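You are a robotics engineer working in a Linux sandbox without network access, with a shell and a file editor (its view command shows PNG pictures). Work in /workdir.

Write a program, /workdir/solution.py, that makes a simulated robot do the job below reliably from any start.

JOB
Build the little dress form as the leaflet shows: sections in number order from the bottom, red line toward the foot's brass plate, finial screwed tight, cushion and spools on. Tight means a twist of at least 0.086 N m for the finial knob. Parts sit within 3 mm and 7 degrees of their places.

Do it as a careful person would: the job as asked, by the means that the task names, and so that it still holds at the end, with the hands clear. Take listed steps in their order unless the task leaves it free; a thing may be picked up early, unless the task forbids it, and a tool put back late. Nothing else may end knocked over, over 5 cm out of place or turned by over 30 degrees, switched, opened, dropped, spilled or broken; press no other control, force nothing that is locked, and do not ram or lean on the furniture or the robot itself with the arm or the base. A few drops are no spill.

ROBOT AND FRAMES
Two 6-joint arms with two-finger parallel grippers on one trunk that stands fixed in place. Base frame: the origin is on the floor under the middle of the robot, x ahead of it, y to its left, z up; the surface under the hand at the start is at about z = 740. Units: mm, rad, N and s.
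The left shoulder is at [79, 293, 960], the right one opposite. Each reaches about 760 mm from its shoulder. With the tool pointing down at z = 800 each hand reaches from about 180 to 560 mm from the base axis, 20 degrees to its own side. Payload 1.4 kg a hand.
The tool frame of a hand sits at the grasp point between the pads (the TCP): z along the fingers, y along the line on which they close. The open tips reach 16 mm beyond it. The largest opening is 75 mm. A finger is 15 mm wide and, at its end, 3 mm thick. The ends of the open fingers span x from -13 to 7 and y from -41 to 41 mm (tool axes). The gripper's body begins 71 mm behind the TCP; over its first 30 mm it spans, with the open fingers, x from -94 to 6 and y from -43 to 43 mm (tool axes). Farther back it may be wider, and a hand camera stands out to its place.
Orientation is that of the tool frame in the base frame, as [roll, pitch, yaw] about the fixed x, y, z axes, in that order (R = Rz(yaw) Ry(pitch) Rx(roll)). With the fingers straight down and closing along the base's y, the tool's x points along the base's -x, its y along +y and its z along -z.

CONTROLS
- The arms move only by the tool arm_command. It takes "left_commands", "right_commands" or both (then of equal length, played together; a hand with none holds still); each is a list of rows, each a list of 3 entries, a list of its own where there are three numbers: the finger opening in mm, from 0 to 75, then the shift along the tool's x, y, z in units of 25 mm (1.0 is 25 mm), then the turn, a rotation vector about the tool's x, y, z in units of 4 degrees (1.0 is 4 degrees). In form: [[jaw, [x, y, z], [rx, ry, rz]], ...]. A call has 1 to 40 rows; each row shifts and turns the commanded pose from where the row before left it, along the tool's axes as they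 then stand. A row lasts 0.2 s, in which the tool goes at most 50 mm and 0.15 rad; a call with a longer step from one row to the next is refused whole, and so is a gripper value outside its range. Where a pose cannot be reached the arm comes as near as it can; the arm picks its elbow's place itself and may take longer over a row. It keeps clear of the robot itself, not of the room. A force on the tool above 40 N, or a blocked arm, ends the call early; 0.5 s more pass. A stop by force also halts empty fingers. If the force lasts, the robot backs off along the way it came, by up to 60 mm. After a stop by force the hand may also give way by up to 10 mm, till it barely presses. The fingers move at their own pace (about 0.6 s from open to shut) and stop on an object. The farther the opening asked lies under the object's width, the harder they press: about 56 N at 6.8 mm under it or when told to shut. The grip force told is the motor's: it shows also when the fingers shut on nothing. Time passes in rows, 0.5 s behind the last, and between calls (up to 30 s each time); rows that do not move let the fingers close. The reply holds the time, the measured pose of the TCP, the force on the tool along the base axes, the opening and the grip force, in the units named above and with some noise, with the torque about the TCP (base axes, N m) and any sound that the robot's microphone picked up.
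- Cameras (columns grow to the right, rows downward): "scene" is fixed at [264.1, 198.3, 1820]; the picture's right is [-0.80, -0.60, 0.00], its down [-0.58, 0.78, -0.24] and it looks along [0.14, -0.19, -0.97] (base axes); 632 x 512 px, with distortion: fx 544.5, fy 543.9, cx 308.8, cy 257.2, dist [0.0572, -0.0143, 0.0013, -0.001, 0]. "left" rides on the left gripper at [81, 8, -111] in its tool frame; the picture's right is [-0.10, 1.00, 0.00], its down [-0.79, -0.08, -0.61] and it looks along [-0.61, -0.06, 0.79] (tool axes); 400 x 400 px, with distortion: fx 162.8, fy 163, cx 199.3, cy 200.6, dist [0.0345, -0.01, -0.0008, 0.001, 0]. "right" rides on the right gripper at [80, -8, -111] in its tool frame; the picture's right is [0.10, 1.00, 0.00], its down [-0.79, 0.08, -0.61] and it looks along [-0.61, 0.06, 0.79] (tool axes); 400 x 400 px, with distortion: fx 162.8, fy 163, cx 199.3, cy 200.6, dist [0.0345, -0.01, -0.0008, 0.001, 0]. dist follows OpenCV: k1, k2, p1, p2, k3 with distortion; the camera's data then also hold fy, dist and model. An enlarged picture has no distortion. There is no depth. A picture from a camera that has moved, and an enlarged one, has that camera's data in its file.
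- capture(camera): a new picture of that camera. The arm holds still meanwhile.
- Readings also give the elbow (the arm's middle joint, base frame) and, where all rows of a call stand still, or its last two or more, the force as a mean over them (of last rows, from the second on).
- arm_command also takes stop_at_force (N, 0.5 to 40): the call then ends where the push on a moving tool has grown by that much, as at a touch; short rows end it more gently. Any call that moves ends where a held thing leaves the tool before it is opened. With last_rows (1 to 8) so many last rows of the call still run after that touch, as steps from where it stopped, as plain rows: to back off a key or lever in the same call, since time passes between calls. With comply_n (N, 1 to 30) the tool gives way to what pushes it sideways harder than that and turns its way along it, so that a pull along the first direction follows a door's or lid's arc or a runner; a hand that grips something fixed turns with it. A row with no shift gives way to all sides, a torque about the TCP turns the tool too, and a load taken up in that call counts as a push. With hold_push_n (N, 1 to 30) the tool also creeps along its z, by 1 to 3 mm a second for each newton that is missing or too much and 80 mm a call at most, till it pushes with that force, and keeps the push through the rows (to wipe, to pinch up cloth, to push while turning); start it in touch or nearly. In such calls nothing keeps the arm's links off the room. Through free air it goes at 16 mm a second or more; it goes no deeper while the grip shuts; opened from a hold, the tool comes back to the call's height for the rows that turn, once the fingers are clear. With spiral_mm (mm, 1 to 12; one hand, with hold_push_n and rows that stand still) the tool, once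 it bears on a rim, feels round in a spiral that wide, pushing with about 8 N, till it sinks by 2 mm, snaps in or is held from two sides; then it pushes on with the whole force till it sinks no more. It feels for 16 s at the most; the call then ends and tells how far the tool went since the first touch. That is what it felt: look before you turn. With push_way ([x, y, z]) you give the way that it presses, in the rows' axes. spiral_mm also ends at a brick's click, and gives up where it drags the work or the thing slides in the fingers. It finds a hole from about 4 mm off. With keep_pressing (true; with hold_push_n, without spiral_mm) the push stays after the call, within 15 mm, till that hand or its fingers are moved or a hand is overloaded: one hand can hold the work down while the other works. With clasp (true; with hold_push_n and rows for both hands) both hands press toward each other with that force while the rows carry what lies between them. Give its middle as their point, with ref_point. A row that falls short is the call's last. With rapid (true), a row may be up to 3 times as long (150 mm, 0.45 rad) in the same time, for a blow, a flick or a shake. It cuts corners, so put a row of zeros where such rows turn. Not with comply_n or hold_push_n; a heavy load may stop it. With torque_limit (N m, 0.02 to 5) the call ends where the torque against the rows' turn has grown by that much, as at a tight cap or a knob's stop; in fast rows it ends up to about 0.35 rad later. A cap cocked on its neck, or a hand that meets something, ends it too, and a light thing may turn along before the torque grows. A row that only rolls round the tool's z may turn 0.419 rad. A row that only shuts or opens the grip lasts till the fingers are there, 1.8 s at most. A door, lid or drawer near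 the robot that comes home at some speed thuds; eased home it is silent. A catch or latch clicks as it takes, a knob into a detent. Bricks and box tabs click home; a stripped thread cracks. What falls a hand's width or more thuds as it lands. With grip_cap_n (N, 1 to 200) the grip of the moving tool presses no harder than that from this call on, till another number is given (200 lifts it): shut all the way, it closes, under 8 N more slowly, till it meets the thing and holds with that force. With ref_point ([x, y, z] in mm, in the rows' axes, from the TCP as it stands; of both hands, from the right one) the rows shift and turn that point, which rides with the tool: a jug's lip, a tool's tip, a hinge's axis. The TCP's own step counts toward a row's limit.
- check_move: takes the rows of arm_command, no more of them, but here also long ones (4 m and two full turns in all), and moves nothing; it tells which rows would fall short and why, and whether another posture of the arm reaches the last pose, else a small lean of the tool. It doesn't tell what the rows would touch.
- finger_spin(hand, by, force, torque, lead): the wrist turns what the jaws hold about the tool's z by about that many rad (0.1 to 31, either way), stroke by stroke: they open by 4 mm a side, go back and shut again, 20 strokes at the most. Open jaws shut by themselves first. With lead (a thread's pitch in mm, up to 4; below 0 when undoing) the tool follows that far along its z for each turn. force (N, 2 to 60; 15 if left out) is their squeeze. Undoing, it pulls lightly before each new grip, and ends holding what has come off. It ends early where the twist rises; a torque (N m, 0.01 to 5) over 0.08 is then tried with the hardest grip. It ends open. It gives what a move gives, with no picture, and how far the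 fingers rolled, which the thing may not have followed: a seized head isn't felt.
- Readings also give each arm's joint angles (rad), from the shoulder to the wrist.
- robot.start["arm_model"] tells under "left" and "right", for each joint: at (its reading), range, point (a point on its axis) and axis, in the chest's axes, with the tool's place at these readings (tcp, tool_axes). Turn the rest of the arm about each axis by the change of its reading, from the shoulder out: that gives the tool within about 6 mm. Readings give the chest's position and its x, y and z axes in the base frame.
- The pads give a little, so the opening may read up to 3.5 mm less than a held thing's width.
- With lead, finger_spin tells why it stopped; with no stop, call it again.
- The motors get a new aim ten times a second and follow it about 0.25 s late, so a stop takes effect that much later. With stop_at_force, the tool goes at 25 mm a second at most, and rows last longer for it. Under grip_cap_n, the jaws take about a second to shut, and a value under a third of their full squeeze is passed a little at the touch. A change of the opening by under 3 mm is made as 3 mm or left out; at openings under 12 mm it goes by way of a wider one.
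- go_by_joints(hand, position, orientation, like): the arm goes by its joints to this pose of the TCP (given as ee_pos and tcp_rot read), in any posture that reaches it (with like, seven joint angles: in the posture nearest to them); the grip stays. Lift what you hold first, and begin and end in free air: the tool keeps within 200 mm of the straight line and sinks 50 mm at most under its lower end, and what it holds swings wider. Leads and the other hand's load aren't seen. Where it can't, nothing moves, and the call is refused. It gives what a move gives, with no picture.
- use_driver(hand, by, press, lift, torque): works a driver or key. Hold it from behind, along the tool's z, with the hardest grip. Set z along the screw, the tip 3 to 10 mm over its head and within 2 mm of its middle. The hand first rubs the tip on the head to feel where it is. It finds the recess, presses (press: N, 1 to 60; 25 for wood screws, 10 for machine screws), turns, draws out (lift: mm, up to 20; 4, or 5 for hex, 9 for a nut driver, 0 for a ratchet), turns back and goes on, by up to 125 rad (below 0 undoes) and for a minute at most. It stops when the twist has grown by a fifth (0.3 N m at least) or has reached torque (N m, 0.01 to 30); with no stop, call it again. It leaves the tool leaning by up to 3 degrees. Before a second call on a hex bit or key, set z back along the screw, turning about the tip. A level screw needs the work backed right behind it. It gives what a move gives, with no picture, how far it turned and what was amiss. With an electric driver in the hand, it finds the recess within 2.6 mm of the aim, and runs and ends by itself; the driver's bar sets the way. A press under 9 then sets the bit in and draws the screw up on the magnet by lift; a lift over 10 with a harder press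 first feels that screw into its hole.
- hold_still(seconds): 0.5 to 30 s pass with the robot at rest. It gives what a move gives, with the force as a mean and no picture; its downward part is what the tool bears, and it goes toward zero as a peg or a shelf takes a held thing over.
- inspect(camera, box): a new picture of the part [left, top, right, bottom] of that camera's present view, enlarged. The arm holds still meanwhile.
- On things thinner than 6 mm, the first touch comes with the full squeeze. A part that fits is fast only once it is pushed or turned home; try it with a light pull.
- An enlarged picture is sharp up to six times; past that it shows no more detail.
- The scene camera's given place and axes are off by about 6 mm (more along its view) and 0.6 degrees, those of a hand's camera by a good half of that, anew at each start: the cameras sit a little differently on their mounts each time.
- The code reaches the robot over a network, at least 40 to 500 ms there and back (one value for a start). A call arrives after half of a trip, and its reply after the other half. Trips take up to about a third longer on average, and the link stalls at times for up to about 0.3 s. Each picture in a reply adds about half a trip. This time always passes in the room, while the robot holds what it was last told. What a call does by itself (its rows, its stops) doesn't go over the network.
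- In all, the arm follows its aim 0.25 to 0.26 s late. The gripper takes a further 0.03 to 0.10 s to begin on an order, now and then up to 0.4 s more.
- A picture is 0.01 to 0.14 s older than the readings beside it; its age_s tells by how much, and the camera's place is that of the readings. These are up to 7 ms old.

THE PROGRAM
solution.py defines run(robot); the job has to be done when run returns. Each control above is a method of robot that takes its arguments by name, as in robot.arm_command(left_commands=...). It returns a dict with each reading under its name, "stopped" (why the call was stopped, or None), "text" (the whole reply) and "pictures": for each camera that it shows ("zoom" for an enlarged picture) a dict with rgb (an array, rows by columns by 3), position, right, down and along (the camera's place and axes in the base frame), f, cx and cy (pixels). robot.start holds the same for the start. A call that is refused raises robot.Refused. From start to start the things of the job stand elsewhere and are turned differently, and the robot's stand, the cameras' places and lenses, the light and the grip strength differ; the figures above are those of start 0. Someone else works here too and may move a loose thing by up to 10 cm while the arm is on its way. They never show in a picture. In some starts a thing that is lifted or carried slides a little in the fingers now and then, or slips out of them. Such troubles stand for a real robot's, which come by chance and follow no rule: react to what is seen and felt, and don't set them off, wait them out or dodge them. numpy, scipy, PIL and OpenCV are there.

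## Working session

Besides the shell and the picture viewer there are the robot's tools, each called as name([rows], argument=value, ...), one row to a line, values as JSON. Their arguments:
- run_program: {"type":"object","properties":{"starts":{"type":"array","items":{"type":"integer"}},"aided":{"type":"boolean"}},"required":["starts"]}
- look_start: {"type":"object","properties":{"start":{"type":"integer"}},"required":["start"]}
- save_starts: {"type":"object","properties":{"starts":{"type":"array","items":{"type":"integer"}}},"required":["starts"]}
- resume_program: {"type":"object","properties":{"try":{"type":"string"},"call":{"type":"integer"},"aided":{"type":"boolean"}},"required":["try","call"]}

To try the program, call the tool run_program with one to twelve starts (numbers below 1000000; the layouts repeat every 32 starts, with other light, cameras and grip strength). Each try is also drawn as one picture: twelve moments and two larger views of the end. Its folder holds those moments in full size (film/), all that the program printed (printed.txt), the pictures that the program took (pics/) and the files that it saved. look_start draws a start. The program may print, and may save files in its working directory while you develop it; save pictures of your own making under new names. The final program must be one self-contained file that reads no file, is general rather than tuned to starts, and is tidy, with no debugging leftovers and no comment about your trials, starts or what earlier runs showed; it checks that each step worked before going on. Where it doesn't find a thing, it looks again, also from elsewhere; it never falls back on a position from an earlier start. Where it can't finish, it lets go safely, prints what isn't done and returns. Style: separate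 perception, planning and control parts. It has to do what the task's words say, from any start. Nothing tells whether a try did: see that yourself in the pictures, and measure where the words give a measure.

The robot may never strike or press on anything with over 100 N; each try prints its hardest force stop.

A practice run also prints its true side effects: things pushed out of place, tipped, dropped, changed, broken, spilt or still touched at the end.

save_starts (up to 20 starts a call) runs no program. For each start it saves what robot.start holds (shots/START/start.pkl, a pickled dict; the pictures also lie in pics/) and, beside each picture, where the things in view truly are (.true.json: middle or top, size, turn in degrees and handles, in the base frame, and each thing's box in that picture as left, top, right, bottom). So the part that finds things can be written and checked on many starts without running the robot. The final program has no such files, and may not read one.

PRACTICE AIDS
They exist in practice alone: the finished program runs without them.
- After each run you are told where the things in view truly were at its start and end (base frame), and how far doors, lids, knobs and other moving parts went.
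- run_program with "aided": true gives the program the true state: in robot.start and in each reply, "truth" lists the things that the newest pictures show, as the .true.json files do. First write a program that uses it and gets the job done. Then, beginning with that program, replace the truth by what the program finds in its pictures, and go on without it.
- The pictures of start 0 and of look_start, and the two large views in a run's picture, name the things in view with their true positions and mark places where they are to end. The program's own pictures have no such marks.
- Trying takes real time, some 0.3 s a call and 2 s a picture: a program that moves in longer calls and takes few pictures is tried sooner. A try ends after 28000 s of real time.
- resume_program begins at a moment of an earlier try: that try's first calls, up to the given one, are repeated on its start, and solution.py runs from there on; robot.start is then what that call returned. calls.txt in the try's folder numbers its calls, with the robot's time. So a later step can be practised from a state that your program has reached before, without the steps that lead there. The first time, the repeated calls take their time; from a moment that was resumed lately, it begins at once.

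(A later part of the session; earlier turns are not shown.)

```bash
cd /workdir; cat src/a_geometry.py src/b_shapes.py
```

```text
"""Builds the little dress form with two soft arms and their wrist cameras.

Units are mm, rad and N. A pose is a 4 x 4 matrix; a twist is a shift followed by a rotation vector.
Each part has its origin in the middle of its underside, z up, and its front (red line, plate) at -y.
"""
import collections
import copy
import functools
import itertools
import math

import cv2
import numpy as np
from scipy import ndimage
from scipy.spatial import cKDTree
from scipy.spatial.transform import Rotation

# ======================================================================================================
# Geometry and kinematics
# ======================================================================================================

TABLE = 740.0
UP = np.array([0.0, 0.0, 1.0])
norm = np.linalg.norm


def rx(a):
    c, s = math.cos(a), math.sin(a)
    return np.array([[1, 0, 0], [0, c, -s], [0, s, c]])


def ry(a):
    c, s = math.cos(a), math.sin(a)
    return np.array([[c, 0, s], [0, 1, 0], [-s, 0, c]])


def rz(a):
    c, s = math.cos(a), math.sin(a)
    return np.array([[c, -s, 0], [s, c, 0], [0, 0, 1]])


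def pose(R=np.eye(3), p=(0, 0, 0)):
    T = np.eye(4)
    T[:3, :3], T[:3, 3] = R, p
    return T


def shift(x, y, z):
    return pose(p=(x, y, z))


def inv(T):
    return pose(T[:3, :3].T, -T[:3, :3].T @ T[:3, 3])


def carry(T, points):
    return np.asarray(points) @ T[:3, :3].T + T[:3, 3]


def nudge(t):
    """The pose of a twist."""
    return pose(cv2.Rodrigues(np.array(t[3:], float))[0], t[:3])


def twist(T):
    """The twist of a pose."""
    return np.concatenate([T[:3, 3], Rotation.from_matrix(T[:3, :3]).as_rotvec()])


def adjoint(T):
    """Takes small twists from the frame T to its parent frame."""
    x, y, z = T[:3, 3]
    A = np.zeros((6, 6))
    A[:3, :3] = A[3:, 3:] = T[:3, :3]
    A[:3, 3:] = np.array([[0, -z, y], [z, 0, -x], [-y, x, 0]]) @ T[:3, :3]
    return A


def blend(A, B, share):
    """The pose that lies a share of the straight way from A to B."""
    return A @ nudge(twist(inv(A) @ B) * share)


def wrap(angle):
    return (angle + math.pi) % math.tau - math.pi


def heading(T):
    return math.atan2(T[1, 0], T[0, 0])


def lean(T):
    """How far the z axis of a pose is off the vertical."""
    return math.acos(np.clip(T[2, 2], -1, 1))


def standing(x, y, yaw=0.0):
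    return pose(rz(yaw), (x, y, TABLE))


DOWN = np.diag([-1.0, 1.0, -1.0])


def tool(position, azimuth, tilt):
    """A hand whose fingers close level and point down, tilted forward along the azimuth."""
    return pose(rz(azimuth) @ ry(-tilt) @ DOWN, position)


SIDES = {"left": 1, "right": -1}
SHOULDER = {side: np.array([60.0, 300.0 * s, 960.0]) for side, s in SIDES.items()}
MOUNT = {side: pose(rz(math.pi / 2 + 0.0977 * s) @ rx(-0.659), (80.4, 7.87 * s, -110.8))
         for side, s in SIDES.items()}
UPPER_ARM, FOREARM, WRIST, HAND = 264.0, np.array([245.0, 0.0, 60.0]), 74.0, np.array([44.0, 0.0, 166.3])
JOINT_LOW = np.array([-2.5, -1.536, -1.15, -3.107, -1.536, -2.059])
JOINT_HIGH = np.array([2.5, 2.059, 1.483, -0.035, 1.536, 2.059])
LINK_MASS = np.array([1.4, 1.0, 0.4, 0.4, 0.9])


def chain(side, q):
    """The tool's pose, and a point on each joint's axis and that axis."""
    turned = rz(q[0])
    shoulder = SHOULDER[side] + turned[:, 0] * 20
    elbow = shoulder + (turned @ ry(q[1]))[:, 2] * UPPER_ARM
    wrist = elbow + turned @ ry(q[1] + q[2]) @ FOREARM
    pitched = turned @ ry(q[1] + q[2] + q[3])
    knuckle = wrist - pitched[:, 2] * WRIST
    R = pitched @ rx(-q[4]) @ rz(-q[5]) @ DOWN
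    points = np.array([SHOULDER[side], shoulder, elbow, wrist, knuckle, knuckle])
    axes = np.array([UP, turned[:, 1], turned[:, 1], turned[:, 1], -pitched[:, 0], R[:, 2]])
    return pose(R, knuckle + R @ HAND), points, axes


def forward(side, q):
    return chain(side, q)[0]


def joints(side, T):
    """The joint angles for a tool pose, and how far (rad) they stay inside their ranges."""
    knuckle = T[:3, 3] - T[:3, :3] @ HAND - SHOULDER[side]
    turn = math.atan2(knuckle[1], knuckle[0])
    M = rz(-turn) @ T[:3, :3] @ DOWN
    pitch = math.atan2(M[0, 2], M[2, 2])
    out = math.hypot(knuckle[0], knuckle[1]) - 20 + WRIST * math.sin(pitch)
    high = knuckle[2] + WRIST * math.cos(pitch)
    forearm = math.hypot(FOREARM[0], FOREARM[2])
    cosine = (out ** 2 + high ** 2 - UPPER_ARM ** 2 - forearm ** 2) / (2 * UPPER_ARM * forearm)
    bend = math.acos(max(-1.0, min(1.0, cosine)))
    lift = math.atan2(out, high) - math.atan2(forearm * math.sin(bend), UPPER_ARM + forearm * math.cos(bend))
    elbow = bend - math.atan2(FOREARM[0], FOREARM[2])
    q = np.array([turn, lift, elbow, pitch - lift - elbow, math.asin(max(-1.0, min(1.0, M[1, 2]))),
                  math.atan2(-M[1, 0], M[1, 1])])
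    return q, min((q - JOINT_LOW).min(), (JOINT_HIGH - q).min())


def gravity_torques(T, points, axes):
    """What the arm's own weight puts on each joint, in N m."""
    masses = np.array([(points[1] + points[2]) / 2, (points[2] + points[3]) / 2, points[3], points[4],
                       points[4] + T[:3, 2] * 55])
    torques = np.zeros(6)
    for joint, first in ((1, 0), (2, 1), (3, 3), (4, 4)):
        x, y, _ = LINK_MASS[first:] @ (masses[first:] - points[joint])
        torques[joint] = (axes[joint, 1] * x - axes[joint, 0] * y) * 0.00981
    return torques
from a_geometry import *

# ======================================================================================================
# Models of the parts and of the hand
# ======================================================================================================

# Colour of each material next to the felt's: log brightness, log red/green, log blue/green.
COLOURS = {
    "felt": (0.0, 0.0, 0.0), "cork": (0.48, 0.56, -0.24), "linen": (0.5, 0.38, 0.07), "peg": (0.8, 0.41, -0.01),
    "red": (-0.21, 1.5, 0.07), "wood": (-0.19, 0.68, -0.12), "dark wood": (-0.52, 0.65, -0.21),
    "iron": (-0.42, 0.38, 0.17), "dark iron": (-1.0, 0.28, 0.15), "brass": (0.0, 0.65, -0.95),
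    "steel": (0.0, 0.33, 0.1), "cream": (0.92, 0.37, 0.14), "velvet": (-0.09, 1.25, 0.26),
    "blue": (0.0, -0.08, 0.68), "yellow": (0.16, 0.5, -0.88), "hole": (-1.2, 0.4, 0.0),
    "gripper": (-0.7, 0.33, 0.2),
}
MATERIAL = {name: i for i, name in enumerate(COLOURS)}
PALETTE = np.array(list(COLOURS.values()))


def oval(half_width, front=None, back=None, power=2.0, corners=32):
    front = half_width if front is None else front
    back = front if back is None else back
    angle = np.arange(corners) * math.tau / corners
    c, s = np.cos(angle), np.sin(angle)
    return np.column_stack([half_width * np.sign(c) * abs(c) ** (2 / power),
                            np.where(s < 0, front, back) * np.sign(s) * abs(s) ** (2 / power)])


def disc(radius, corners=24):
    return oval(radius, corners=corners)


def rectangle(x0, x1, y0, y1):
    return np.array([[x1, y1], [x0, y1], [x0, y0], [x1, y0]], float)


def square(half):
    return rectangle(-half, half, -half, half)


class Shape:
    """A coloured triangle mesh that knows which of its edges show in a picture."""

    def __init__(self):
        self.vertices, self.faces, self.materials, self.edges = [], [], [], []

    def loft(self, rings, at=(0, 0), creased=False):
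        """Adds a solid. A ring is (z, outline, material from there on, whether the ring is a sharp edge)."""
        n, first, face0 = len(rings[0][1]), len(self.vertices), len(self.faces)
        for z, outline, _, _ in rings:
            self.vertices += [(x, y, z) for x, y in outline + at]
        self.vertices += [(*(outline.mean(0) + at), z) for z, outline, _, _ in (rings[-1], rings[0])]
        top, last = len(self.vertices) - 2, len(rings) - 1
        lid = face0 + 2 * n * last
        for k, (_, _, material, sharp) in enumerate(rings):
            for i in range(n):
                a, b = first + k * n + i, first + k * n + (i + 1) % n
                above = face0 + 2 * (k * n + i) if k < last else lid + i
                below = face0 + 2 * ((k - 1) * n + i) + 1 if k else lid + n + i
                self.edges.append((a, b, above, below, sharp))
                new = [(a, b, top)]
                if k < last:
                    new = [(a, b, b + n), (a, b + n, a + n)]
                    self.edges.append((a, a + n, above + 1, face0 + 2 * (k * n + (i - 1) % n), creased))
                self.faces += new
                self.materials += [MATERIAL[material]] * len(new)
        self.faces += [(first + (i + 1) % n, first + i, top + 1) for i in range(n)]
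        self.materials += [MATERIAL[rings[0][2]]] * n
        return self

    def paint(self, corners, material):
        """Adds a flat mark."""
        n, first, face = len(corners), len(self.vertices), len(self.faces)
        self.vertices += corners
        self.faces += [(first, first + i, first + i + 1) for i in range(1, n - 1)]
        self.materials += [MATERIAL[material]] * (n - 2)
        self.edges += [(first + i, first + (i + 1) % n, face, face, True) for i in range(n)]
        return self

    def finish(self):
        """Freezes the mesh and spreads points over it: few for rating colours, many for keeping clear of it."""
        self.vertices, self.faces = np.array(self.vertices, float), np.array(self.faces)
        self.materials, self.edges = np.array(self.materials), np.array(self.edges, int)
        a, b, c = self.vertices[self.faces].transpose(1, 0, 2)
        self.normals = np.cross(b - a, c - a)
        areas = norm(self.normals, axis=1) / 2
        self.normals /= 2 * areas[:, None] + 1e-12
        self.low, self.high = self.vertices.min(0), self.vertices.max(0)
        self.middle, self.height = np.array([0, 0, (self.low[2] + self.high[2]) / 2]), self.high[2]
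        self.radius, self.size = norm(self.vertices[:, :2], axis=1).max(), norm(self.high - self.low)
        total = np.cumsum(areas * (self.materials != MATERIAL["hole"]))

        def scatter(count):
            face = np.searchsorted(total, (np.arange(count) + 0.5) / count * total[-1])
            u, v = (np.arange(count)[:, None] * [0.7548777, 0.5698403] % 1).T[:, :, None]
            return a[face] + np.sqrt(u) * ((b - a)[face] * v + (c - a)[face] * (1 - v)), face

        self.patches, face = scatter(240)
        self.patch_normals, self.patch_materials = self.normals[face], self.materials[face]
        self.patch_area = total[-1] / 240
        self.skin = np.vstack([self.vertices, scatter(int(total[-1] / 30))[0]])
        return self


# Half width, front and back of the form at each joint between sections, and half way up each section.
SEAMS = [(43, 27, 29), (43.5, 27, 31), (41, 26, 29), (35, 24, 24), (31, 22, 20), (34, 25, 22), (38, 34, 24),
         (41, 26, 24)]
BELLIES = [(43.7, 27.3, 30.3), (42.6, 26.7, 30.3), (38.4, 25.3, 26.7), (33.4, 23.2, 22.2), (32.9, 23.7, 21.4),
           (36.3, 29.9, 23.5), (39.9, 30.4, 24.5)]
SECTION, PEG, PEGS = 21.0, 8.0, ((-16.0, 4.0), (16.0, 2.75))
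PIN = 62.6


def contour(half_width, front, back):
    return oval(half_width, front, back, 2.37)


def with_mark(shape, z, front):
    return shape.paint([(x, y - front, z + 0.02) for x, y in ((0, 0.6), (4, 7.1), (-4, 7.1))], "red")


def with_line(shape, *ridge):
    """Draws the red line up the front, through points (z, front)."""
    for low, high in zip(ridge, ridge[1:]):
        shape.paint([(x, -0.1 - front, z) for x, (z, front) in ((-0.9, low), (0.9, low), (0.9, high), (-0.9, high))], "red")
    return shape


def with_pegs(shape, z):
    for x, r in PEGS:
        shape.loft([(z, disc(r, 12), "linen", 0), (z + PEG - 1.35, disc(r, 12), "peg", 0),
                    (z + PEG, disc(r - 1.35, 12), "peg", 0)], (x, 0))
    return shape


def section_shape(number):
    shape = Shape().loft([(0, contour(*SEAMS[number - 1]), "linen", 1),
                          (SECTION / 2, contour(*BELLIES[number - 1]), "linen", 0),
                          (SECTION, contour(*SEAMS[number]), "cork", 1)])
    with_line(shape, (0, SEAMS[number - 1][1]), (SECTION / 2, BELLIES[number - 1][1]), (SECTION, SEAMS[number][1]))
    return with_mark(with_pegs(shape, SECTION), SECTION, SEAMS[number][1])


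def board_shape():
    rim = np.array(SEAMS[0])
    shape = Shape().loft([(0, contour(*rim - 5.9), "dark wood", 1), (7, contour(*rim), "dark wood", 0),
                          (18, contour(*rim), "wood", 1)])
    return with_mark(with_pegs(shape, 18), 18, rim[1])


def shoulder_shape():
    shape = Shape().loft([(0, contour(*SEAMS[7]), "linen", 1), (9, contour(43.5, 22.4, 23.1), "linen", 0),
                          (14.2, contour(35.6, 19.8, 21), "linen", 0), (21, contour(19, 16, 17), "cork", 1)])
    shape.loft([(21, disc(3, 12), "steel", 0), (46, disc(3, 12), "steel", 0), (46.8, disc(2, 12), "steel", 0)])
    return with_mark(with_line(shape, (0, SEAMS[7][1]), (9, 22.4), (14.2, 19.8), (21, 16)), 21, 16)


def neck_shape():
    return Shape().loft([(0, disc(15.5), "linen", 1), (18, disc(13), "cream", 1), (18, disc(3.7), "hole", 1),
                         (1, disc(3.7), "hole", 0)])


def spool_shape(thread):
    return Shape().loft([(0, disc(14.55), "linen", 1), (3, disc(14.55), thread, 1), (29, disc(14.55), "linen", 1),
                         (32, disc(14.55), "cream", 1), (32, disc(3.8), "hole", 1), (1, disc(3.8), "hole", 0)])


def finial_shape():
    ball = [(20 + 9 * math.sin(a), disc(9 * math.cos(a)), "wood", 0) for a in np.radians([-40, -15, 10, 35, 58, 80])]
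    return Shape().loft([(0, disc(14), "dark wood", 1), (10, disc(14), "wood", 1), (13.4, disc(6.3), "wood", 0),
                         *ball])


def cushion_shape():
    outside = [(10 + 10 * math.sin(a), disc(21.2 + 7.7 * math.cos(a)), "velvet", 0)
               for a in np.radians([-90, -55, -25, 0, 25, 55, 90])]
    return Shape().loft([*outside, (20, disc(14.9), "hole", 1), (0.1, disc(14.9), "felt", 0)])


def foot_shape():
    def plate(inset):
        return oval(86.7 - inset, 57.7 - inset, corners=48)

    shape = Shape().loft([(0, plate(0), "dark iron", 1), (8.25, plate(0), "iron", 0), (12, plate(4.8), "iron", 0)])
    shape.loft([(12, square(10), "dark iron", 1), (32, square(10), "iron", 1), (32, square(6.1), "dark iron", 1),
                (13, square(6.1), "dark iron", 0)])
    for x in (-PIN, PIN):
        shape.loft([(12, disc(2.55, 12), "steel", 0), (44.9, disc(2.55, 12), "cream", 0),
                    (46.4, disc(1.05, 12), "cream", 0)], (x, 0))
    return shape.paint([(x, y, 12.5) for x, y in rectangle(-20, 20, -50, -37.1)], "brass")


def pole_shape():
    turned = [(17.8, 12.45, "dark wood", 1), (22.6, 12.45, "wood", 0), (26.5, 9.0, "dark wood", 0),
              (38, 11.75, "dark wood", 0), (71.4, 9.9, "dark wood", 0), (75.4, 12.5, "dark wood", 0),
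              (80, 12.5, "wood", 1)]
    shape = Shape().loft([(0, square(5.7), "dark wood", 1), (17.8, square(5.7), "wood", 0)])
    shape.loft([(z, disc(r), material, sharp) for z, r, material, sharp in turned])
    return shape.loft([(80, square(5.7), "dark wood", 1), (92.7, square(5.7), "wood", 1)])


SECTIONS = [f"section {number}" for number in range(1, 8)]
SHAPES = {name: shape.finish() for name, shape in {
    "foot": foot_shape(), "blue spool": spool_shape("blue"), "cushion": cushion_shape(),
    "yellow spool": spool_shape("yellow"), "pole": pole_shape(), "hem board": board_shape(),
    **{name: section_shape(number + 1) for number, name in enumerate(SECTIONS)},
    "shoulder": shoulder_shape(), "neck": neck_shape(), "finial": finial_shape()}.items()}
ROUND = {"blue spool", "yellow spool", "cushion", "neck", "finial"}

# A finger's cross sections: the tool's z, its back edge (x), and its inner and outer face (y) when shut.
FINGER = [(-62, -90, 3.8, 23), (-53, -90, 3.5, 23), (-44, -65.6, 2.7, 21.4), (-33, -48.2, 2.0, 16.6),
          (-20, -36.7, 1.3, 11.2), (-7, -25.2, 0.5, 6.7), (4, -15.4, 0, 5.0), (16, -4.5, 0, 2.7)]
FINGER_FRONT, TIP, WIDEST = 7.0, 16.0, 75.0


def add_finger(shape, sign, gap):
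    def outline(back, inner, outer):
        return rectangle(back, FINGER_FRONT, *sorted((sign * (gap / 2 + inner), sign * (gap / 2 + outer))))

    return shape.loft([(z, outline(*rest), "gripper", 0) for z, *rest in FINGER])


@functools.lru_cache(None)
def finger_shapes(gap):
    return [add_finger(Shape(), sign, gap).finish() for sign in (1, -1)]


OPEN_FINGERS = add_finger(add_finger(Shape(), 1, WIDEST), -1, WIDEST).finish()
PALM = [Shape().loft([(z, outline, "gripper", 0) for z in span]).finish() for span, outline in (
    ((-101, -58), rectangle(-94, 12, -62, 62)), ((-160, -101), disc(36, 12) + [-44, 0]))]
```

```bash
cd /workdir; cat src/c_vision.py
```

```text
from b_shapes import *

# ======================================================================================================
# Perception: one picture
# ======================================================================================================


def colour_features(rgb):
    """Log brightness, log red/green and log blue/green."""
    logs = np.log(rgb + 6.0)
    return np.stack([logs.mean(-1), logs[..., 0] - logs[..., 1], logs[..., 2] - logs[..., 1]], -1)


class View:
    """A picture with its lens."""

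    def __init__(self, image, focal, centre, lens):
        self.image, self.focal, self.centre, self.lens = image, focal, centre, lens
        self.extent = np.array(image.shape[1::-1])

    @classmethod
    def of(cls, picture):
        return cls(picture["rgb"].astype(np.float32), np.array([picture["f"], picture.get("fy", picture["f"])]),
                   np.array([picture["cx"], picture["cy"]]), picture.get("dist"))

    def shrunk(self, factor):
        if factor < 1.2:
            return self
        size = np.round(self.extent / factor).astype(int)
        scale = size / self.extent
        return View(cv2.resize(self.image, tuple(size), interpolation=cv2.INTER_AREA), self.focal * scale,
                    (self.centre + 0.5) * scale - 0.5, self.lens)

    def distort(self, x):
        if self.lens is None:
            return x
        k1, k2, p1, p2 = self.lens[:4]
        r2 = np.minimum((x ** 2).sum(-1, keepdims=True), 4)
        return (x * (1 + k1 * r2 + k2 * r2 ** 2) + 2 * x[..., :1] * x[..., 1:] * [p1, p2]
                + (r2 + 2 * x ** 2) * [p2, p1])

    def project(self, points):
        """Pixels of points given in the camera's frame."""
        return self.distort(points[..., :2] / np.maximum(points[..., 2:], 1)) * self.focal + self.centre

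    def rays(self, pixels):
        x = seen = (pixels - self.centre) / self.focal
        for _ in range(4):
            x = x + seen - self.distort(x)
        return np.concatenate([x, np.ones_like(x[..., :1])], -1)

    def holds(self, pixels, border=0):
        return ((pixels >= border) & (pixels <= self.extent - 1 - border)).all(-1)

    def silhouette(self, solids, grown=0):
        """Mask of the pixels that the solids (shape, pose in the camera) cover."""
        mask = np.zeros(self.image.shape[:2], np.uint8)
        for shape, T in solids:
            points = carry(T, shape.vertices)
            if points[:, 2].min() > 5:
                pixels = np.round(np.clip(self.project(points), -4000, 4000) * 8).astype(np.int32)
                cv2.fillConvexPoly(mask, cv2.convexHull(pixels), 1, shift=3)
        return cv2.dilate(mask, np.ones((2 * grown + 1,) * 2, np.uint8)) > 0


def sample(image, pixels):
    return cv2.remap(image, pixels.astype(np.float32), None, cv2.INTER_LINEAR, borderMode=cv2.BORDER_REPLICATE)


def cast(rays, solids):
    """Depth and material (-1 for none) of what rays (x, y, 1) meet first."""
    depth, material = np.full(len(rays), 1e5), np.full(len(rays), -1)
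    for shape, T in solids:
        points = carry(T, shape.vertices)
        if points[:, 2].min() < 5:
            continue
        flat = points[:, :2] / points[:, 2:]
        near = np.flatnonzero(((rays[:, :2] > flat.min(0)) & (rays[:, :2] < flat.max(0))).all(1))
        if not len(near):
            continue
        normals, corners = shape.normals @ T[:3, :3].T, points[shape.faces]
        offsets = (normals * corners[:, 0]).sum(1)
        facing = np.flatnonzero(offsets < 0)
        corners, through = corners[facing], rays[near]
        inside = np.all([through @ np.cross(corners[:, i], corners[:, i - 1]).T >= 0 for i in range(3)], 0)
        ray, face = np.nonzero(inside)
        ray, face = near[ray], facing[face]
        z = offsets[face] / np.minimum((rays[ray] * normals[face]).sum(1), -1e-9)
        np.minimum.at(depth, ray, z)
        first = z <= depth[ray]
        material[ray[first]] = shape.materials[face[first]]
    return depth, material


class Outline:
    """Points on the visible edges of a posed shape, each matched to an edge in the picture."""

    def __init__(self, view, shape, T, others, reach, on_felt):
        self.view = view
        self.spread(shape, T, others)
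        if len(self.points):
            self.match(reach, on_felt)

    def spread(self, shape, T, others):
        view, vertices = self.view, carry(T, shape.vertices)
        facing = ((shape.normals @ T[:3, :3].T) * vertices[shape.faces[:, 0]]).sum(1) < 0
        a, b, one, two, sharp = shape.edges.T
        shown = (facing[one] != facing[two]) | (facing[one] & (sharp > 0))
        a, b, pixels = a[shown], b[shown], view.project(vertices)
        lengths = np.minimum(norm(pixels[b] - pixels[a], axis=1), 1000) + 1e-9
        ends = np.cumsum(lengths)
        step = max(3.0, ends[-1] / 400)
        along = np.arange(step / 2, ends[-1], step)
        edge = np.searchsorted(ends, along)
        a, b, share = a[edge], b[edge], ((ends[edge] - along) / lengths[edge])[:, None]
        points = vertices[a] * share + vertices[b] * (1 - share)
        normals = (pixels[b] - pixels[a])[:, ::-1] * [1, -1] / lengths[edge, None]
        rays = points / np.maximum(points[:, 2:], 1)
        aside = np.pad(normals, ((0, 0), (0, 1))) * np.maximum(0.3 / np.maximum(points[:, 2:], 1), 1 / view.focal[0])
        depth, material = cast(np.vstack([rays, rays - aside, rays + aside]), [(shape, T), *others])
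        depth, material = depth.reshape(3, -1), material.reshape(3, -1)
        seen = (depth[0] > points[:, 2] - 1) & (points[:, 2] > 10) & view.holds(view.project(points), 3)
        self.points, self.normals = carry(inv(T), points[seen]), normals[seen]
        self.pixels, self.sides = view.project(points[seen]), material[1:, seen]

    def match(self, reach, on_felt):
        """Seeks along each normal the step in colour that the materials on the two sides should give."""
        offsets = np.arange(-reach - 3, reach + 3.01, 0.5)
        lines = self.pixels[:, None] + self.normals[:, None] * offsets[:, None]
        tangents = (self.normals[:, ::-1] * [1, -1])[:, None]
        profiles = sum(sample(self.view.image, lines + tangents * k) for k in (-1.5, 0, 1.5)) / 3
        slopes = 2 * ndimage.gaussian_filter1d(colour_features(profiles + 6), 1.6, axis=1, order=1)
        expected = PALETTE[np.maximum(self.sides[1], 0)] - PALETTE[np.maximum(self.sides[0], 0)]
        tint = norm(expected[:, 1:], axis=1)
        weights = np.column_stack([0.7 * np.clip(expected[:, 0] / 0.5, -1, 1),
                                   2.0 * expected[:, 1:] / np.maximum(tint, 0.18)[:, None]])
        scores = (slopes * weights[:, None]).sum(2) + 0.3 * abs(slopes[..., 0])
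        self.contrast = np.clip(tint / 0.2 + abs(expected[:, 0]) / 0.7, 0.15, 1)
        if not on_felt:
            free = (self.sides < 0).any(0)
            scores[free] = (1.6 * norm(slopes[..., 1:], axis=2) + abs(slopes[..., 0]))[free]
        rows = np.arange(len(scores))
        best = (scores * np.exp(-0.5 * (offsets / reach) ** 2) * (abs(offsets) <= reach)).argmax(1)
        best = np.clip(best, 4, len(offsets) - 5)
        light = ndimage.gaussian_filter1d((profiles / 255) ** 2.2, 1.6, axis=1, order=1)
        ridge = (light * light[rows, best][:, None]).sum(2)
        window = best[:, None] + np.arange(-3, 4)
        peak = window[rows, ridge[rows[:, None], window].argmax(1)]
        before, top, after = (ridge[rows, peak + k] for k in (-1, 0, 1))
        fine = np.clip(0.5 * (before - after) / np.minimum(before - 2 * top + after, -1e-12), -1, 1)
        self.found = self.pixels + self.normals * (offsets[peak] + 0.5 * fine)[:, None]
        self.strength = np.clip((scores[rows, best] - 0.025) / 0.06, 0, 1) * (abs(peak - best) < 3)

    def errors(self, T):
        """The distances in pixels left at pose T, and how a twist of T shrinks them."""
        points = carry(T, self.points)
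        across = self.normals * self.view.focal / points[:, 2:]
        pull = np.column_stack([across, -(across * points[:, :2]).sum(1) / points[:, 2]]) @ T[:3, :3]
        return (((self.found - self.view.project(points)) * self.normals).sum(1),
                np.hstack([pull, np.cross(self.points, pull)]))


class Sighting:
    """A shape fitted to a picture: its pose in the camera, how well it fits, and what the picture tells of it."""

    def __init__(self, view, shape, guess, doubt, others, on_felt, slack, start=None):
        """The guess has the covariance doubt; the edges are sought up to slack mm from the start."""
        self.shape, self.pose = shape, guess if start is None else start
        self.quality = self.support = self.marked = 0.0
        self.pixel = pixel = max(carry(guess, shape.middle)[2], 30) / view.focal[0]
        trust = np.linalg.inv(doubt + np.diag([0.01] * 3 + [1e-6] * 3))
        coarse = max(slack / pixel / 5, 1)
        for factor, reach in ((coarse, 5), (coarse, 3), (coarse ** 0.5, 3), (1, 2)):
            outline = Outline(view.shrunk(factor), shape, self.pose, others, reach, on_felt)
            if len(outline.points) < 12:
                return
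            for scale in (reach / 2, reach / 4, 0.6):
                errors, slopes = outline.errors(self.pose)
                weights = outline.strength / (1 + (errors / scale) ** 2) ** 2
                weighted = slopes.T * weights / (0.25 * max(1, weights.sum() / 80))
                self.information, pull = weighted @ slopes, weighted @ errors
                step = np.linalg.solve(self.information + trust, pull + trust @ twist(inv(self.pose) @ guess))
                self.pose, self.pull = self.pose @ nudge(step), pull - self.information @ step
        close = abs(outline.errors(self.pose)[0]) < max(0.7, 0.3 / pixel)
        met = close * np.minimum(2 * outline.strength, 1)
        self.support = outline.contrast @ met
        self.quality = self.support / outline.contrast.sum()
        marks = np.isin(outline.sides, [MATERIAL["red"], MATERIAL["brass"]]).any(0)
        self.marked = met[marks].sum() / (marks.sum() + 1)
        self.outline = outline

    def measurement(self, expected):
        """The twist from an expected pose to the seen one, and its covariance."""
        noise = np.linalg.inv(self.information + np.diag([1e-4] * 3 + [1e-1] * 3))
        middle = carry(self.pose, self.shape.middle)
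        ray = middle @ self.pose[:3, :3]
        relative = 0.5 * self.pixel / self.shape.size
        bias = np.diag([(0.2 * self.pixel + 0.04) ** 2] * 3 + [(1.5 * relative + 0.002) ** 2] * 3)
        bias[:3, :3] += np.outer(ray, ray) * (relative + 0.001) ** 2
        lever = adjoint(shift(*self.shape.middle))
        return twist(inv(expected) @ self.pose) + noise @ self.pull, noise + lever @ bias @ lever.T


def felt_share(features):
    """How surely each pixel is felt, from its colour features next to the felt's."""
    return 1 / (1 + np.exp(np.clip((norm(features[..., 1:], axis=-1) - 0.19) / 0.025, -20, 20)))


class Colouring:
    """How well each pixel of a picture suits each material; rates poses of a shape by that."""

    def __init__(self, view, felt, hidden):
        self.view = view = view.shrunk(view.focal[0] / 260)
        features = colour_features(cv2.GaussianBlur(view.image, (0, 0), 0.6)) - felt
        bare = felt_share(features)
        spread = 0.11 + 0.12 * norm(PALETTE[:, 1:], axis=1)
        distance = ((features - PALETTE[:, None, None]) / np.column_stack([spread * 0 + 0.55, spread, spread])
                    [:, None, None]) ** 2
        maps = (1 - bare) * (0.1 + 0.9 * np.exp(-0.5 * distance.sum(3))) - bare
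        maps[MATERIAL["felt"]] = 0
        self.maps = np.pad(maps * ~view.silhouette(hidden), ((0, 0), (1, 1), (1, 1)))

    def rate(self, shape, poses):
        """Grows with the area that a shape covers at each pose and with the share of it that suits."""
        turned = poses[:, :3, :3].transpose(0, 2, 1)
        points = shape.patches @ turned + poses[:, None, :3, 3]
        facing = -np.einsum("ijk,ijk->ij", shape.patch_normals @ turned, points)
        pixels = np.clip(self.view.project(points) + 1.5, 0, self.view.extent + 1).astype(int)
        suits = self.maps[shape.patch_materials, pixels[..., 1], pixels[..., 0]]
        areas = np.maximum(facing, 0) / np.maximum(points[..., 2], 30) ** 3 * shape.patch_area
        suited = (areas * suits).sum(1)
        return suited * abs(suited) / (areas.sum(1) + 1e-9)

    def climb(self, shape, start, doubt, count=300, rounds=4):
        """The best rated pose near a start with the covariance doubt, and its rating."""
        random = np.random.default_rng(0)
        values, vectors = np.linalg.eigh(doubt)
        root = vectors * np.sqrt(np.maximum(values, 0))
        for scale in 0.55 ** np.arange(rounds):
            twists = random.normal(size=(count, 6)) @ root.T * scale
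            twists[0] = 0
            poses = np.tile(np.eye(4), (count, 1, 1))
            poses[:, :3, :3], poses[:, :3, 3] = Rotation.from_rotvec(twists[:, 3:]).as_matrix(), twists[:, :3]
            ratings = self.rate(shape, start @ poses)
            start = start @ poses[ratings.argmax()]
        return start, ratings.max()
```

```bash
cd /workdir; cat src/d_belief.py src/e_eyes.py
```

```text
from c_vision import *

# ======================================================================================================
# Perception: what is known of the arms and the parts
# ======================================================================================================

# How an arm's true pose departs from its readings: joint offsets, sag per N m, play, a rest that changes with
# the posture, and twists of the shoulder and of the camera on its mount. Usual values and their spread.
OFFSET, SAG, PLAY, REST, STAND, SEAT = (slice(6 * i, 6 * i + 6) for i in range(6))
ARM_USUAL = np.concatenate([
    [0, 0.005, 0, 0, 0, 0], [0, 0.0007, 0.0005, 0.009, 0.015, 0], [-0.003, -0.0008, 0, 0, -0.0016, -0.0006],
    np.zeros(6), [0, 0, 0, -0.0015, -0.016, 0], np.zeros(6)])
ARM_SPREAD = np.concatenate([
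    [0.012, 0.01, 0.01, 0.03, 0.035, 0.045], [0, 0.0006, 0.0006, 0.006, 0.008, 0], [0.0012] + [0.0008] * 5,
    [0.0015, 0.001, 0.001, 0.0013, 0.0016, 0.0016], [7, 4, 5, 0.003, 0.006, 0.001], [3, 3, 6, 0.006, 0.006, 0.006]])


def on_table(across, turn):
    """The spread of a part that stands on the table."""
    return np.array([across, across, 0.1, 0.002, 0.002, turn])


class Belief:
    """A Kalman filter over the calibration of both arms and the poses of the parts."""

    def __init__(self):
        sizes = {**{side: len(ARM_USUAL) for side in SIDES}, **{name: 6 for name in SHAPES}}
        ends = np.cumsum(list(sizes.values()))
        self.slot = {key: slice(end - size, end) for (key, size), end in zip(sizes.items(), ends)}
        self.covariance = np.diag(np.concatenate([ARM_SPREAD, ARM_SPREAD, np.zeros(6 * len(SHAPES))]) ** 2)
        self.arm = {side: ARM_USUAL.copy() for side in SIDES}
        self.q, self.pushed = {side: np.zeros(6) for side in SIDES}, {side: np.zeros(6) for side in SIDES}
        self.poses, self.holder = {}, {}

    def read(self, side, q, lag):
        """Takes in an arm's joint angles, and how far they trail their command."""
        kept = math.exp(-norm(q - self.q[side]) / 0.5)
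        rest = np.arange(REST.start, REST.stop) + self.slot[side].start
        self.arm[side][REST] *= kept
        self.covariance[rest] *= kept
        self.covariance[:, rest] *= kept
        self.covariance[rest, rest] += (1 - kept ** 2) * ARM_SPREAD[REST] ** 2
        self.q[side], self.pushed[side] = q, np.clip(lag / 0.004, -1, 1)

    def hand(self, side, q=None, pushed=None):
        """The true pose of a tool, now or at other joint readings."""
        arm = self.arm[side]
        q = self.q[side] if q is None else q
        pushed = self.pushed[side] if pushed is None else pushed
        rest = arm[REST] * math.exp(-norm(q - self.q[side]) / 0.5)
        true = q + arm[OFFSET] + arm[SAG] * gravity_torques(*chain(side, q)) + arm[PLAY] * pushed + rest
        return shift(*SHOULDER[side]) @ nudge(arm[STAND]) @ shift(*-SHOULDER[side]) @ forward(side, true)

    def mount(self, side):
        return MOUNT[side] @ nudge(self.arm[side][SEAT])

    def camera(self, side):
        return self.hand(side) @ self.mount(side)

    def readings_for(self, side, T):
        """The joint readings at which the tool truly has the pose T, and their margin to the limits."""
        told = T
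        for _ in range(3):
            q = joints(side, told)[0]
            told = forward(side, q) @ inv(self.hand(side, q)) @ T
        return joints(side, told)

    def where(self, name):
        return self.hand(self.holder[name]) @ self.poses[name] if name in self.holder else self.poses[name]

    def on_foot(self, name):
        """Whether a part is on or over the foot."""
        if name == "foot" or "foot" not in self.poses:
            return False
        return norm((self.where(name) - self.where("foot"))[:2, 3]) < 70

    def put(self, name, T, spread, holder=None):
        """Starts afresh on a part; a held part's pose is given in the tool's frame."""
        self.forget(name)
        self.poses[name] = T
        if holder:
            self.holder[name] = holder
        slot = self.slot[name]
        self.covariance[slot], self.covariance[:, slot] = 0, 0
        self.loosen(name, spread)

    def loosen(self, name, spread):
        self.covariance[self.slot[name], self.slot[name]] += np.diag(np.square(spread))

    def forget(self, name):
        self.poses.pop(name, None)
        self.holder.pop(name, None)

    def hand_slopes(self, side):
        """How the state twists a tool, in the base frame."""
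        T, points, axes = chain(side, self.q[side])
        screws = np.hstack([np.cross(points, axes), axes]).T
        slopes = np.zeros((6, len(self.covariance)))
        slopes[:, self.slot[side]] = np.hstack([
            screws, screws * gravity_torques(T, points, axes), screws * self.pushed[side], screws,
            adjoint(shift(*SHOULDER[side])), np.zeros((6, 6))])
        return slopes

    def expect(self, side, name):
        """The pose of a part (None: of the hand itself) in a camera, and how the state twists it."""
        T = self.hand(side) if name is None else self.where(name)
        seen = inv(self.camera(side)) @ T
        slopes = np.zeros((6, len(self.covariance)))
        if name is not None:
            moved = self.hand_slopes(self.holder[name]) if name in self.holder else 0
            slopes = adjoint(inv(T)) @ (moved - self.hand_slopes(side))
            slopes[:, self.slot[name]] = np.eye(6)
        slopes[:, self.slot[side]][:, SEAT] = -adjoint(inv(seen))
        return seen, slopes

    def doubt(self, slopes):
        return slopes @ self.covariance @ slopes.T

    def absorb(self, side, name, sighting, gate=40.0):
        """Corrects the state by a sighting, unless that is too unlikely; tells whether it did."""
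        expected, slopes = self.expect(side, name)
        change, noise = sighting.measurement(expected)
        noise[5, 5] += 1.0 if name in ROUND else 0.0
        weight = np.linalg.inv(self.doubt(slopes) + noise)
        self.surprise = change @ weight @ change
        if self.surprise > gate:
            return False
        shared = self.covariance @ slopes.T
        step = shared @ weight @ change
        self.covariance -= shared @ weight @ shared.T
        self.covariance = (self.covariance + self.covariance.T) / 2
        for key in SIDES:
            self.arm[key] += step[self.slot[key]]
        for key in self.poses:
            self.poses[key] = self.poses[key] @ nudge(step[self.slot[key]])
        return True
from d_belief import *

# ======================================================================================================
# Perception: looking through a wrist camera
# ======================================================================================================

CELL = 2.5
MAP_X, MAP_Y = np.arange(100, 950, CELL), np.arange(-800, 800, CELL)
MAP_POINTS = np.stack(np.meshgrid(MAP_X, MAP_Y, [TABLE], indexing="ij"), -1)[:, :, 0]


def note(*words):
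    pass


class Eye:
    """Takes the pictures of one wrist camera and turns them into beliefs."""

    def __init__(self, robot, belief, arm):
        self.robot, self.belief, self.arm, self.side = robot, belief, arm, arm.side
        self.wide = View.of(robot.start["pictures"][self.side])
        self.felts, self.tried, self.records = [], [], []

    def develop(self, picture):
        self.arm.read_camera(pose(np.array([picture["right"], picture["down"], picture["along"]]).T,
                                  picture["position"]))
        return View.of(picture)

    def glance(self):
        self.wide = self.develop(self.robot.capture(camera=self.side)["pictures"][self.side])
        return self.wide

    def pixels(self, points):
        """Where points of the room show in the whole picture."""
        return self.wide.project(carry(inv(self.belief.camera(self.side)), points))

    def zoom(self, points, border):
        """An enlarged picture of the points with a border (mm) round them."""
        pixels = np.clip(self.pixels(points), 0, 400)
        distance = norm(np.mean(points, 0) - self.belief.camera(self.side)[:3, 3])
        middle = (pixels.min(0) + pixels.max(0)) / 2
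        half = np.clip(np.ptp(pixels, axis=0).max() / 2 + border * self.wide.focal[0] / distance, 34, 199)
        u, v = np.clip(middle, half, 400 - half)
        box = [int(u - half), int(v - half), int(u + half), int(v + half)]
        return self.develop(self.robot.inspect(camera=self.side, box=box)["pictures"]["zoom"])

    def hand_solids(self):
        T = inv(self.belief.mount(self.side))
        return [(shape, T) for shape in PALM + finger_shapes(round(self.arm.gap))]

    def part_solids(self, *left_out):
        T = inv(self.belief.camera(self.side))
        return [(SHAPES[name], T @ self.belief.where(name)) for name in self.belief.poses if name not in left_out]

    @property
    def felt(self):
        return np.median(self.felts, 0)

    def learn_felt(self, view):
        """The felt's colour is the commonest one in the middle of the table."""
        points = MAP_POINTS[(abs(MAP_POINTS[..., 0] - 430) < 180) & (abs(MAP_POINTS[..., 1]) < 480)][::7]
        pixels = self.pixels(points)
        u, v = pixels[view.holds(pixels) & (pixels[:, 1] < 175)].astype(int).T
        if len(u) > 300:
            self.felts.append(np.median(colour_features(view.image[v, u]), 0))

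    def check_fingers(self):
        """Finds the open fingers in the picture, which tells how the camera sits on the hand."""
        view = self.zoom(carry(self.belief.hand(self.side), OPEN_FINGERS.vertices[OPEN_FINGERS.vertices[:, 2] > -25]), 3)
        seen, slopes = self.belief.expect(self.side, None)
        doubt, palm = self.belief.doubt(slopes), [(shape, seen) for shape in PALM]
        slack = float(np.clip(3 * math.sqrt(doubt[0, 0]), 2, 7))
        sighting = Sighting(view, OPEN_FINGERS, seen, doubt, palm, False, slack)
        ok = sighting.quality > 0.45 and self.belief.absorb(self.side, None, sighting)
        note("fingers", self.side, sighting, ok)
        return ok

    def measure(self, view, name, least=0.5):
        """Refines a part's pose from a picture; tells whether it shows where it is believed to be."""
        shape, (seen, slopes) = SHAPES[name], self.belief.expect(self.side, name)
        T = self.belief.where(name)
        on_felt = T[2, 3] < TABLE + (90 if name in self.belief.holder else 40) and not self.belief.on_foot(name)
        least *= 0.7 if name == "foot" else 1.0
        doubt, start = self.belief.doubt(slopes), seen
        spread = math.sqrt(np.trace(doubt[:3, :3]) + np.trace(doubt[3:5, 3:5]) * shape.radius ** 2
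                           + (name not in ROUND) * doubt[5, 5] * shape.radius ** 2)
        if spread > (4 if on_felt else 8):
            start = Colouring(view, self.felt, self.hand_solids()).climb(shape, seen, 2 * doubt)[0]
        sighting = Sighting(view, shape, seen, doubt, self.hand_solids() + self.part_solids(name), on_felt,
                            min(1.5 + 1.5 * spread, 6), start)
        ok = sighting.quality > least and sighting.support > 10 and self.belief.absorb(self.side, name, sighting)
        note("measure", name, sighting, ok, spread)
        return ok

    def in_sight(self, name):
        """The share of a part that the whole picture shows past the hand."""
        points = carry(self.belief.expect(self.side, name)[0], SHAPES[name].patches[::4])
        shown = self.wide.holds(self.wide.project(points), 3) & (points[:, 2] > 30)
        rays = points / np.maximum(points[:, 2:], 1)
        return np.mean(shown & (cast(rays, self.hand_solids())[0] > points[:, 2]))

    def table_masks(self, view, camera, height, hand, parts, fringe=0):
        """Which map cells, lifted to a height, show in a picture, which show felt, and which a known part.

        Things count as wider by a fringe of pixels.
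        """
        points = carry(inv(camera), MAP_POINTS + UP * height)
        pixels = view.project(points)
        bare = felt_share(colour_features(cv2.GaussianBlur(view.image, (0, 0), 0.7)) - self.felt)
        layers = [view.silhouette(hand, 4 + fringe), ndimage.minimum_filter(bare, 2 * fringe + 1),
                  view.silhouette(parts, 2 + fringe)]
        layers = sample(np.dstack(layers).astype(np.float32), pixels)
        steep = camera[2, 3] - TABLE > 0.5 * norm(points, axis=2)
        shown = view.holds(pixels, 2) & (points[..., 2] > 30) & (layers[..., 0] < 0.5) & steep
        return shown, shown & (layers[..., 1] > 0.5), shown & (layers[..., 2] > 0.5)

    def strangers(self, view):
        """Places and half widths of things on the felt that no known part explains, nearest first."""
        camera = self.belief.camera(self.side)
        shown, bare, known = self.table_masks(view, camera, 10, self.hand_solids(), self.part_solids())
        depth = cv2.distanceTransform((shown & ~bare & ~known).astype(np.uint8), cv2.DIST_L2, 5) * CELL
        depth = cv2.GaussianBlur(depth, (0, 0), 1.5)

        def share(mask, reach):
            return cv2.blur(mask.astype(np.float32), (int(2 * reach / CELL),) * 2)

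        peaks = (depth == ndimage.maximum_filter(depth, 15)) & (depth > 6.5) & (depth < 80)
        peaks &= (share(shown, 38) > 0.97) & (share(bare | known, 110) > 0.35 * share(shown, 110))
        peaks &= (abs(MAP_POINTS[..., 0] - 510) < 320) & (abs(MAP_POINTS[..., 1]) < 660)
        found = zip(MAP_POINTS[peaks] + UP * 10, depth[peaks])
        return sorted(found, key=lambda item: norm(item[0] - camera[:3, 3]))

    def candidates(self, colouring, spot):
        """The best rated standing pose of each kind of part that covers a spot."""
        camera, rated = self.belief.camera(self.side), []
        for name, shape in SHAPES.items():
            ray = spot - camera[:3, 3]
            base = spot + ray / ray[2] * (TABLE + min(shape.middle[2], shape.patches[:, 2].mean()) - spot[2])
            yaws = [0.0] if name in ROUND or name == "pole" else np.arange(6) * math.pi / 6
            steps = np.linspace(-0.28, 0.28, 9) * shape.size
            poses = np.array([standing(base[0], base[1], yaw) for yaw in yaws]).repeat(81, 0)
            poses[:, :2, 3] += np.tile(list(itertools.product(steps, steps)), (len(yaws), 1))
            poses = inv(camera) @ poses
            start = poses[colouring.rate(shape, poses).argmax()]
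            spread = [0.04 * shape.size] * 2 + [0, 0, 0, 0.2 * (len(yaws) > 1)]
            seen, rating = colouring.climb(shape, start, np.diag(np.square(spread)), 60, 3)
            rated.append((rating, name, camera @ seen))
        return sorted(rated, key=lambda item: -item[0])

    def identify(self, spot, half_width):
        """Looks closely at a spot; gives the name and the sighting of the part that fits there best."""
        reach = 105 if half_width > 36 else 66 if half_width > 16 else 55
        view = self.zoom(spot + reach * np.array([[1, 0, 0], [-1, 0, 0], [0, 1, 0], [0, -1, 0]]), 0)
        others = self.hand_solids() + self.part_solids()
        rated = self.candidates(Colouring(view, self.felt, others), spot)
        camera, fits = self.belief.camera(self.side), []
        for rating, name, T in rated[:5]:
            if rating <= max(0.55 * rated[0][0], 0):
                break
            turns = [0] if name in ROUND else [0, 0.52, 1.05] if name == "pole" else [0, math.pi]
            for turn in turns:
                trial = copy.deepcopy(self.belief)
                trial.put(name, T @ pose(rz(turn)), on_table(20, 0.3))
                seen, slopes = trial.expect(self.side, name)
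                sighting = Sighting(view, SHAPES[name], seen, trial.doubt(slopes), others, True, 5.0)
                fits.append((sighting.quality + 0.2 * sighting.marked, name, sighting, rating / rated[0][0]))
        fits.sort(key=lambda fit: -fit[0])
        note("identify", spot, half_width, fits)
        return fits[0][1:3] if fits else (None, None)

    def adopt(self, name, sighting):
        """Takes a newly seen part into the belief, standing on the table."""
        camera = self.belief.camera(self.side)
        T = camera @ sighting.pose
        ray = T[:3, 3] - camera[:3, 3]
        x, y, _ = camera[:3, 3] + ray * (TABLE - camera[2, 3]) / ray[2]
        self.belief.put(name, standing(x, y, heading(T)), on_table(30, 0.3))
        if not self.belief.absorb(self.side, name, sighting):
            self.belief.forget(name)
        return name in self.belief.poses

    def confirm(self, name, spread):
        """Looks for a part where it is believed to be, and then farther and farther round there."""
        view = self.zoom(carry(self.belief.where(name), SHAPES[name].vertices), 16)
        for scale in (1, 3, 6):
            self.belief.loosen(name, spread * scale)
            if self.measure(view, name, 0.5 if scale == 1 else 0.6):
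                return True
        return False

    def vacated(self, view, name):
        """The share of a part's believed place that shows bare felt."""
        points = carry(self.belief.expect(self.side, name)[0], SHAPES[name].patches)
        colours = sample(view.image, view.project(points)[None])
        return felt_share(colour_features(colours) - self.felt).mean()

    def sweep(self, fixed=()):
        """Takes a whole picture, checks the parts in it that aren't fixed, and names the things that are new."""
        view = self.glance()
        self.learn_felt(view)
        self.records.append((view, self.belief.camera(self.side), self.hand_solids()))
        for name in sorted(self.belief.poses, key=lambda name: -SHAPES[name].size):
            if name in fixed or name in self.belief.holder or self.in_sight(name) < 0.9:
                continue
            if not self.measure(view, name) and self.vacated(view, name) > 0.25:
                if not self.confirm(name, on_table(2.5, 0.07)):
                    note("GONE", name)
                    self.belief.forget(name)
        seen_here = []
        while len(self.belief.poses) < len(SHAPES):
            spots = [(spot, width) for spot, width in self.strangers(view)
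                     if all(norm(spot - other) > 25 for other in seen_here)
                     and sum(norm(spot - other) < 30 for other in self.tried) < 2]
            if not spots:
                break
            seen_here.append(spots[0][0])
            name, sighting = self.identify(*spots[0])
            if not (name and sighting.quality > (0.5 if name == "cushion" else 0.6) and name not in self.belief.poses
                    and self.adopt(name, sighting)):
                self.tried.append(spots[0][0])


def chart_table(eyes, belief):
    """From the whole pictures so far: the mask of the table top, and points on all things that aren't parts."""
    levels = [4, 14, 26, 42, 62, 90, 130, 180, 250]
    clear = np.zeros((len(levels), *MAP_POINTS.shape[:2]), bool)
    foreign = np.zeros(MAP_POINTS.shape[:2], bool)
    watched = foreign.copy()
    for eye in eyes:
        for view, camera, hand in eye.records:
            parts = [(SHAPES[name], inv(camera) @ T) for name, T in belief.poses.items()]
            for level, height in enumerate(levels[:-1]):
                shown, bare, known = eye.table_masks(view, camera, height, hand, parts, 3)
                clear[level] |= bare
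                if level == 0:
                    foreign |= shown & ~bare & ~known
                    watched |= shown
    clear[-1] = True
    labels = ndimage.label(ndimage.binary_opening(clear[0], iterations=2))[0]
    felt = labels == np.bincount(labels[labels > 0]).argmax()
    top = cv2.fillConvexPoly(np.zeros(felt.shape, np.uint8), cv2.convexHull(cv2.findNonZero(felt.astype(np.uint8))), 1) > 0
    taken = np.zeros(felt.shape, np.uint8)
    for name, T in belief.poses.items():
        cells = (carry(T, SHAPES[name].vertices)[:, 1::-1] - [MAP_Y[0], MAP_X[0]]) / CELL
        cv2.fillConvexPoly(taken, cv2.convexHull(np.round(cells).astype(np.int32)), 1)
    blocked = (foreign | ~watched) & ~clear[0] & ~ndimage.binary_dilation(taken, iterations=6)
    blocked = ndimage.binary_opening(blocked & (ndimage.binary_erosion(top, iterations=4) | (MAP_POINTS[..., 0] > 480)))
    heights = np.array(levels)[clear.argmax(0)] * blocked
    points = []
    for height in range(4, 250, 8):
        solid = heights > height
        rim = solid & ~(ndimage.binary_erosion(solid, border_value=1) & (heights > height + 8))
        points.append(MAP_POINTS[rim][::2 if height < 60 else 5] + UP * height)
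    return top & ~blocked, np.vstack(points)
```

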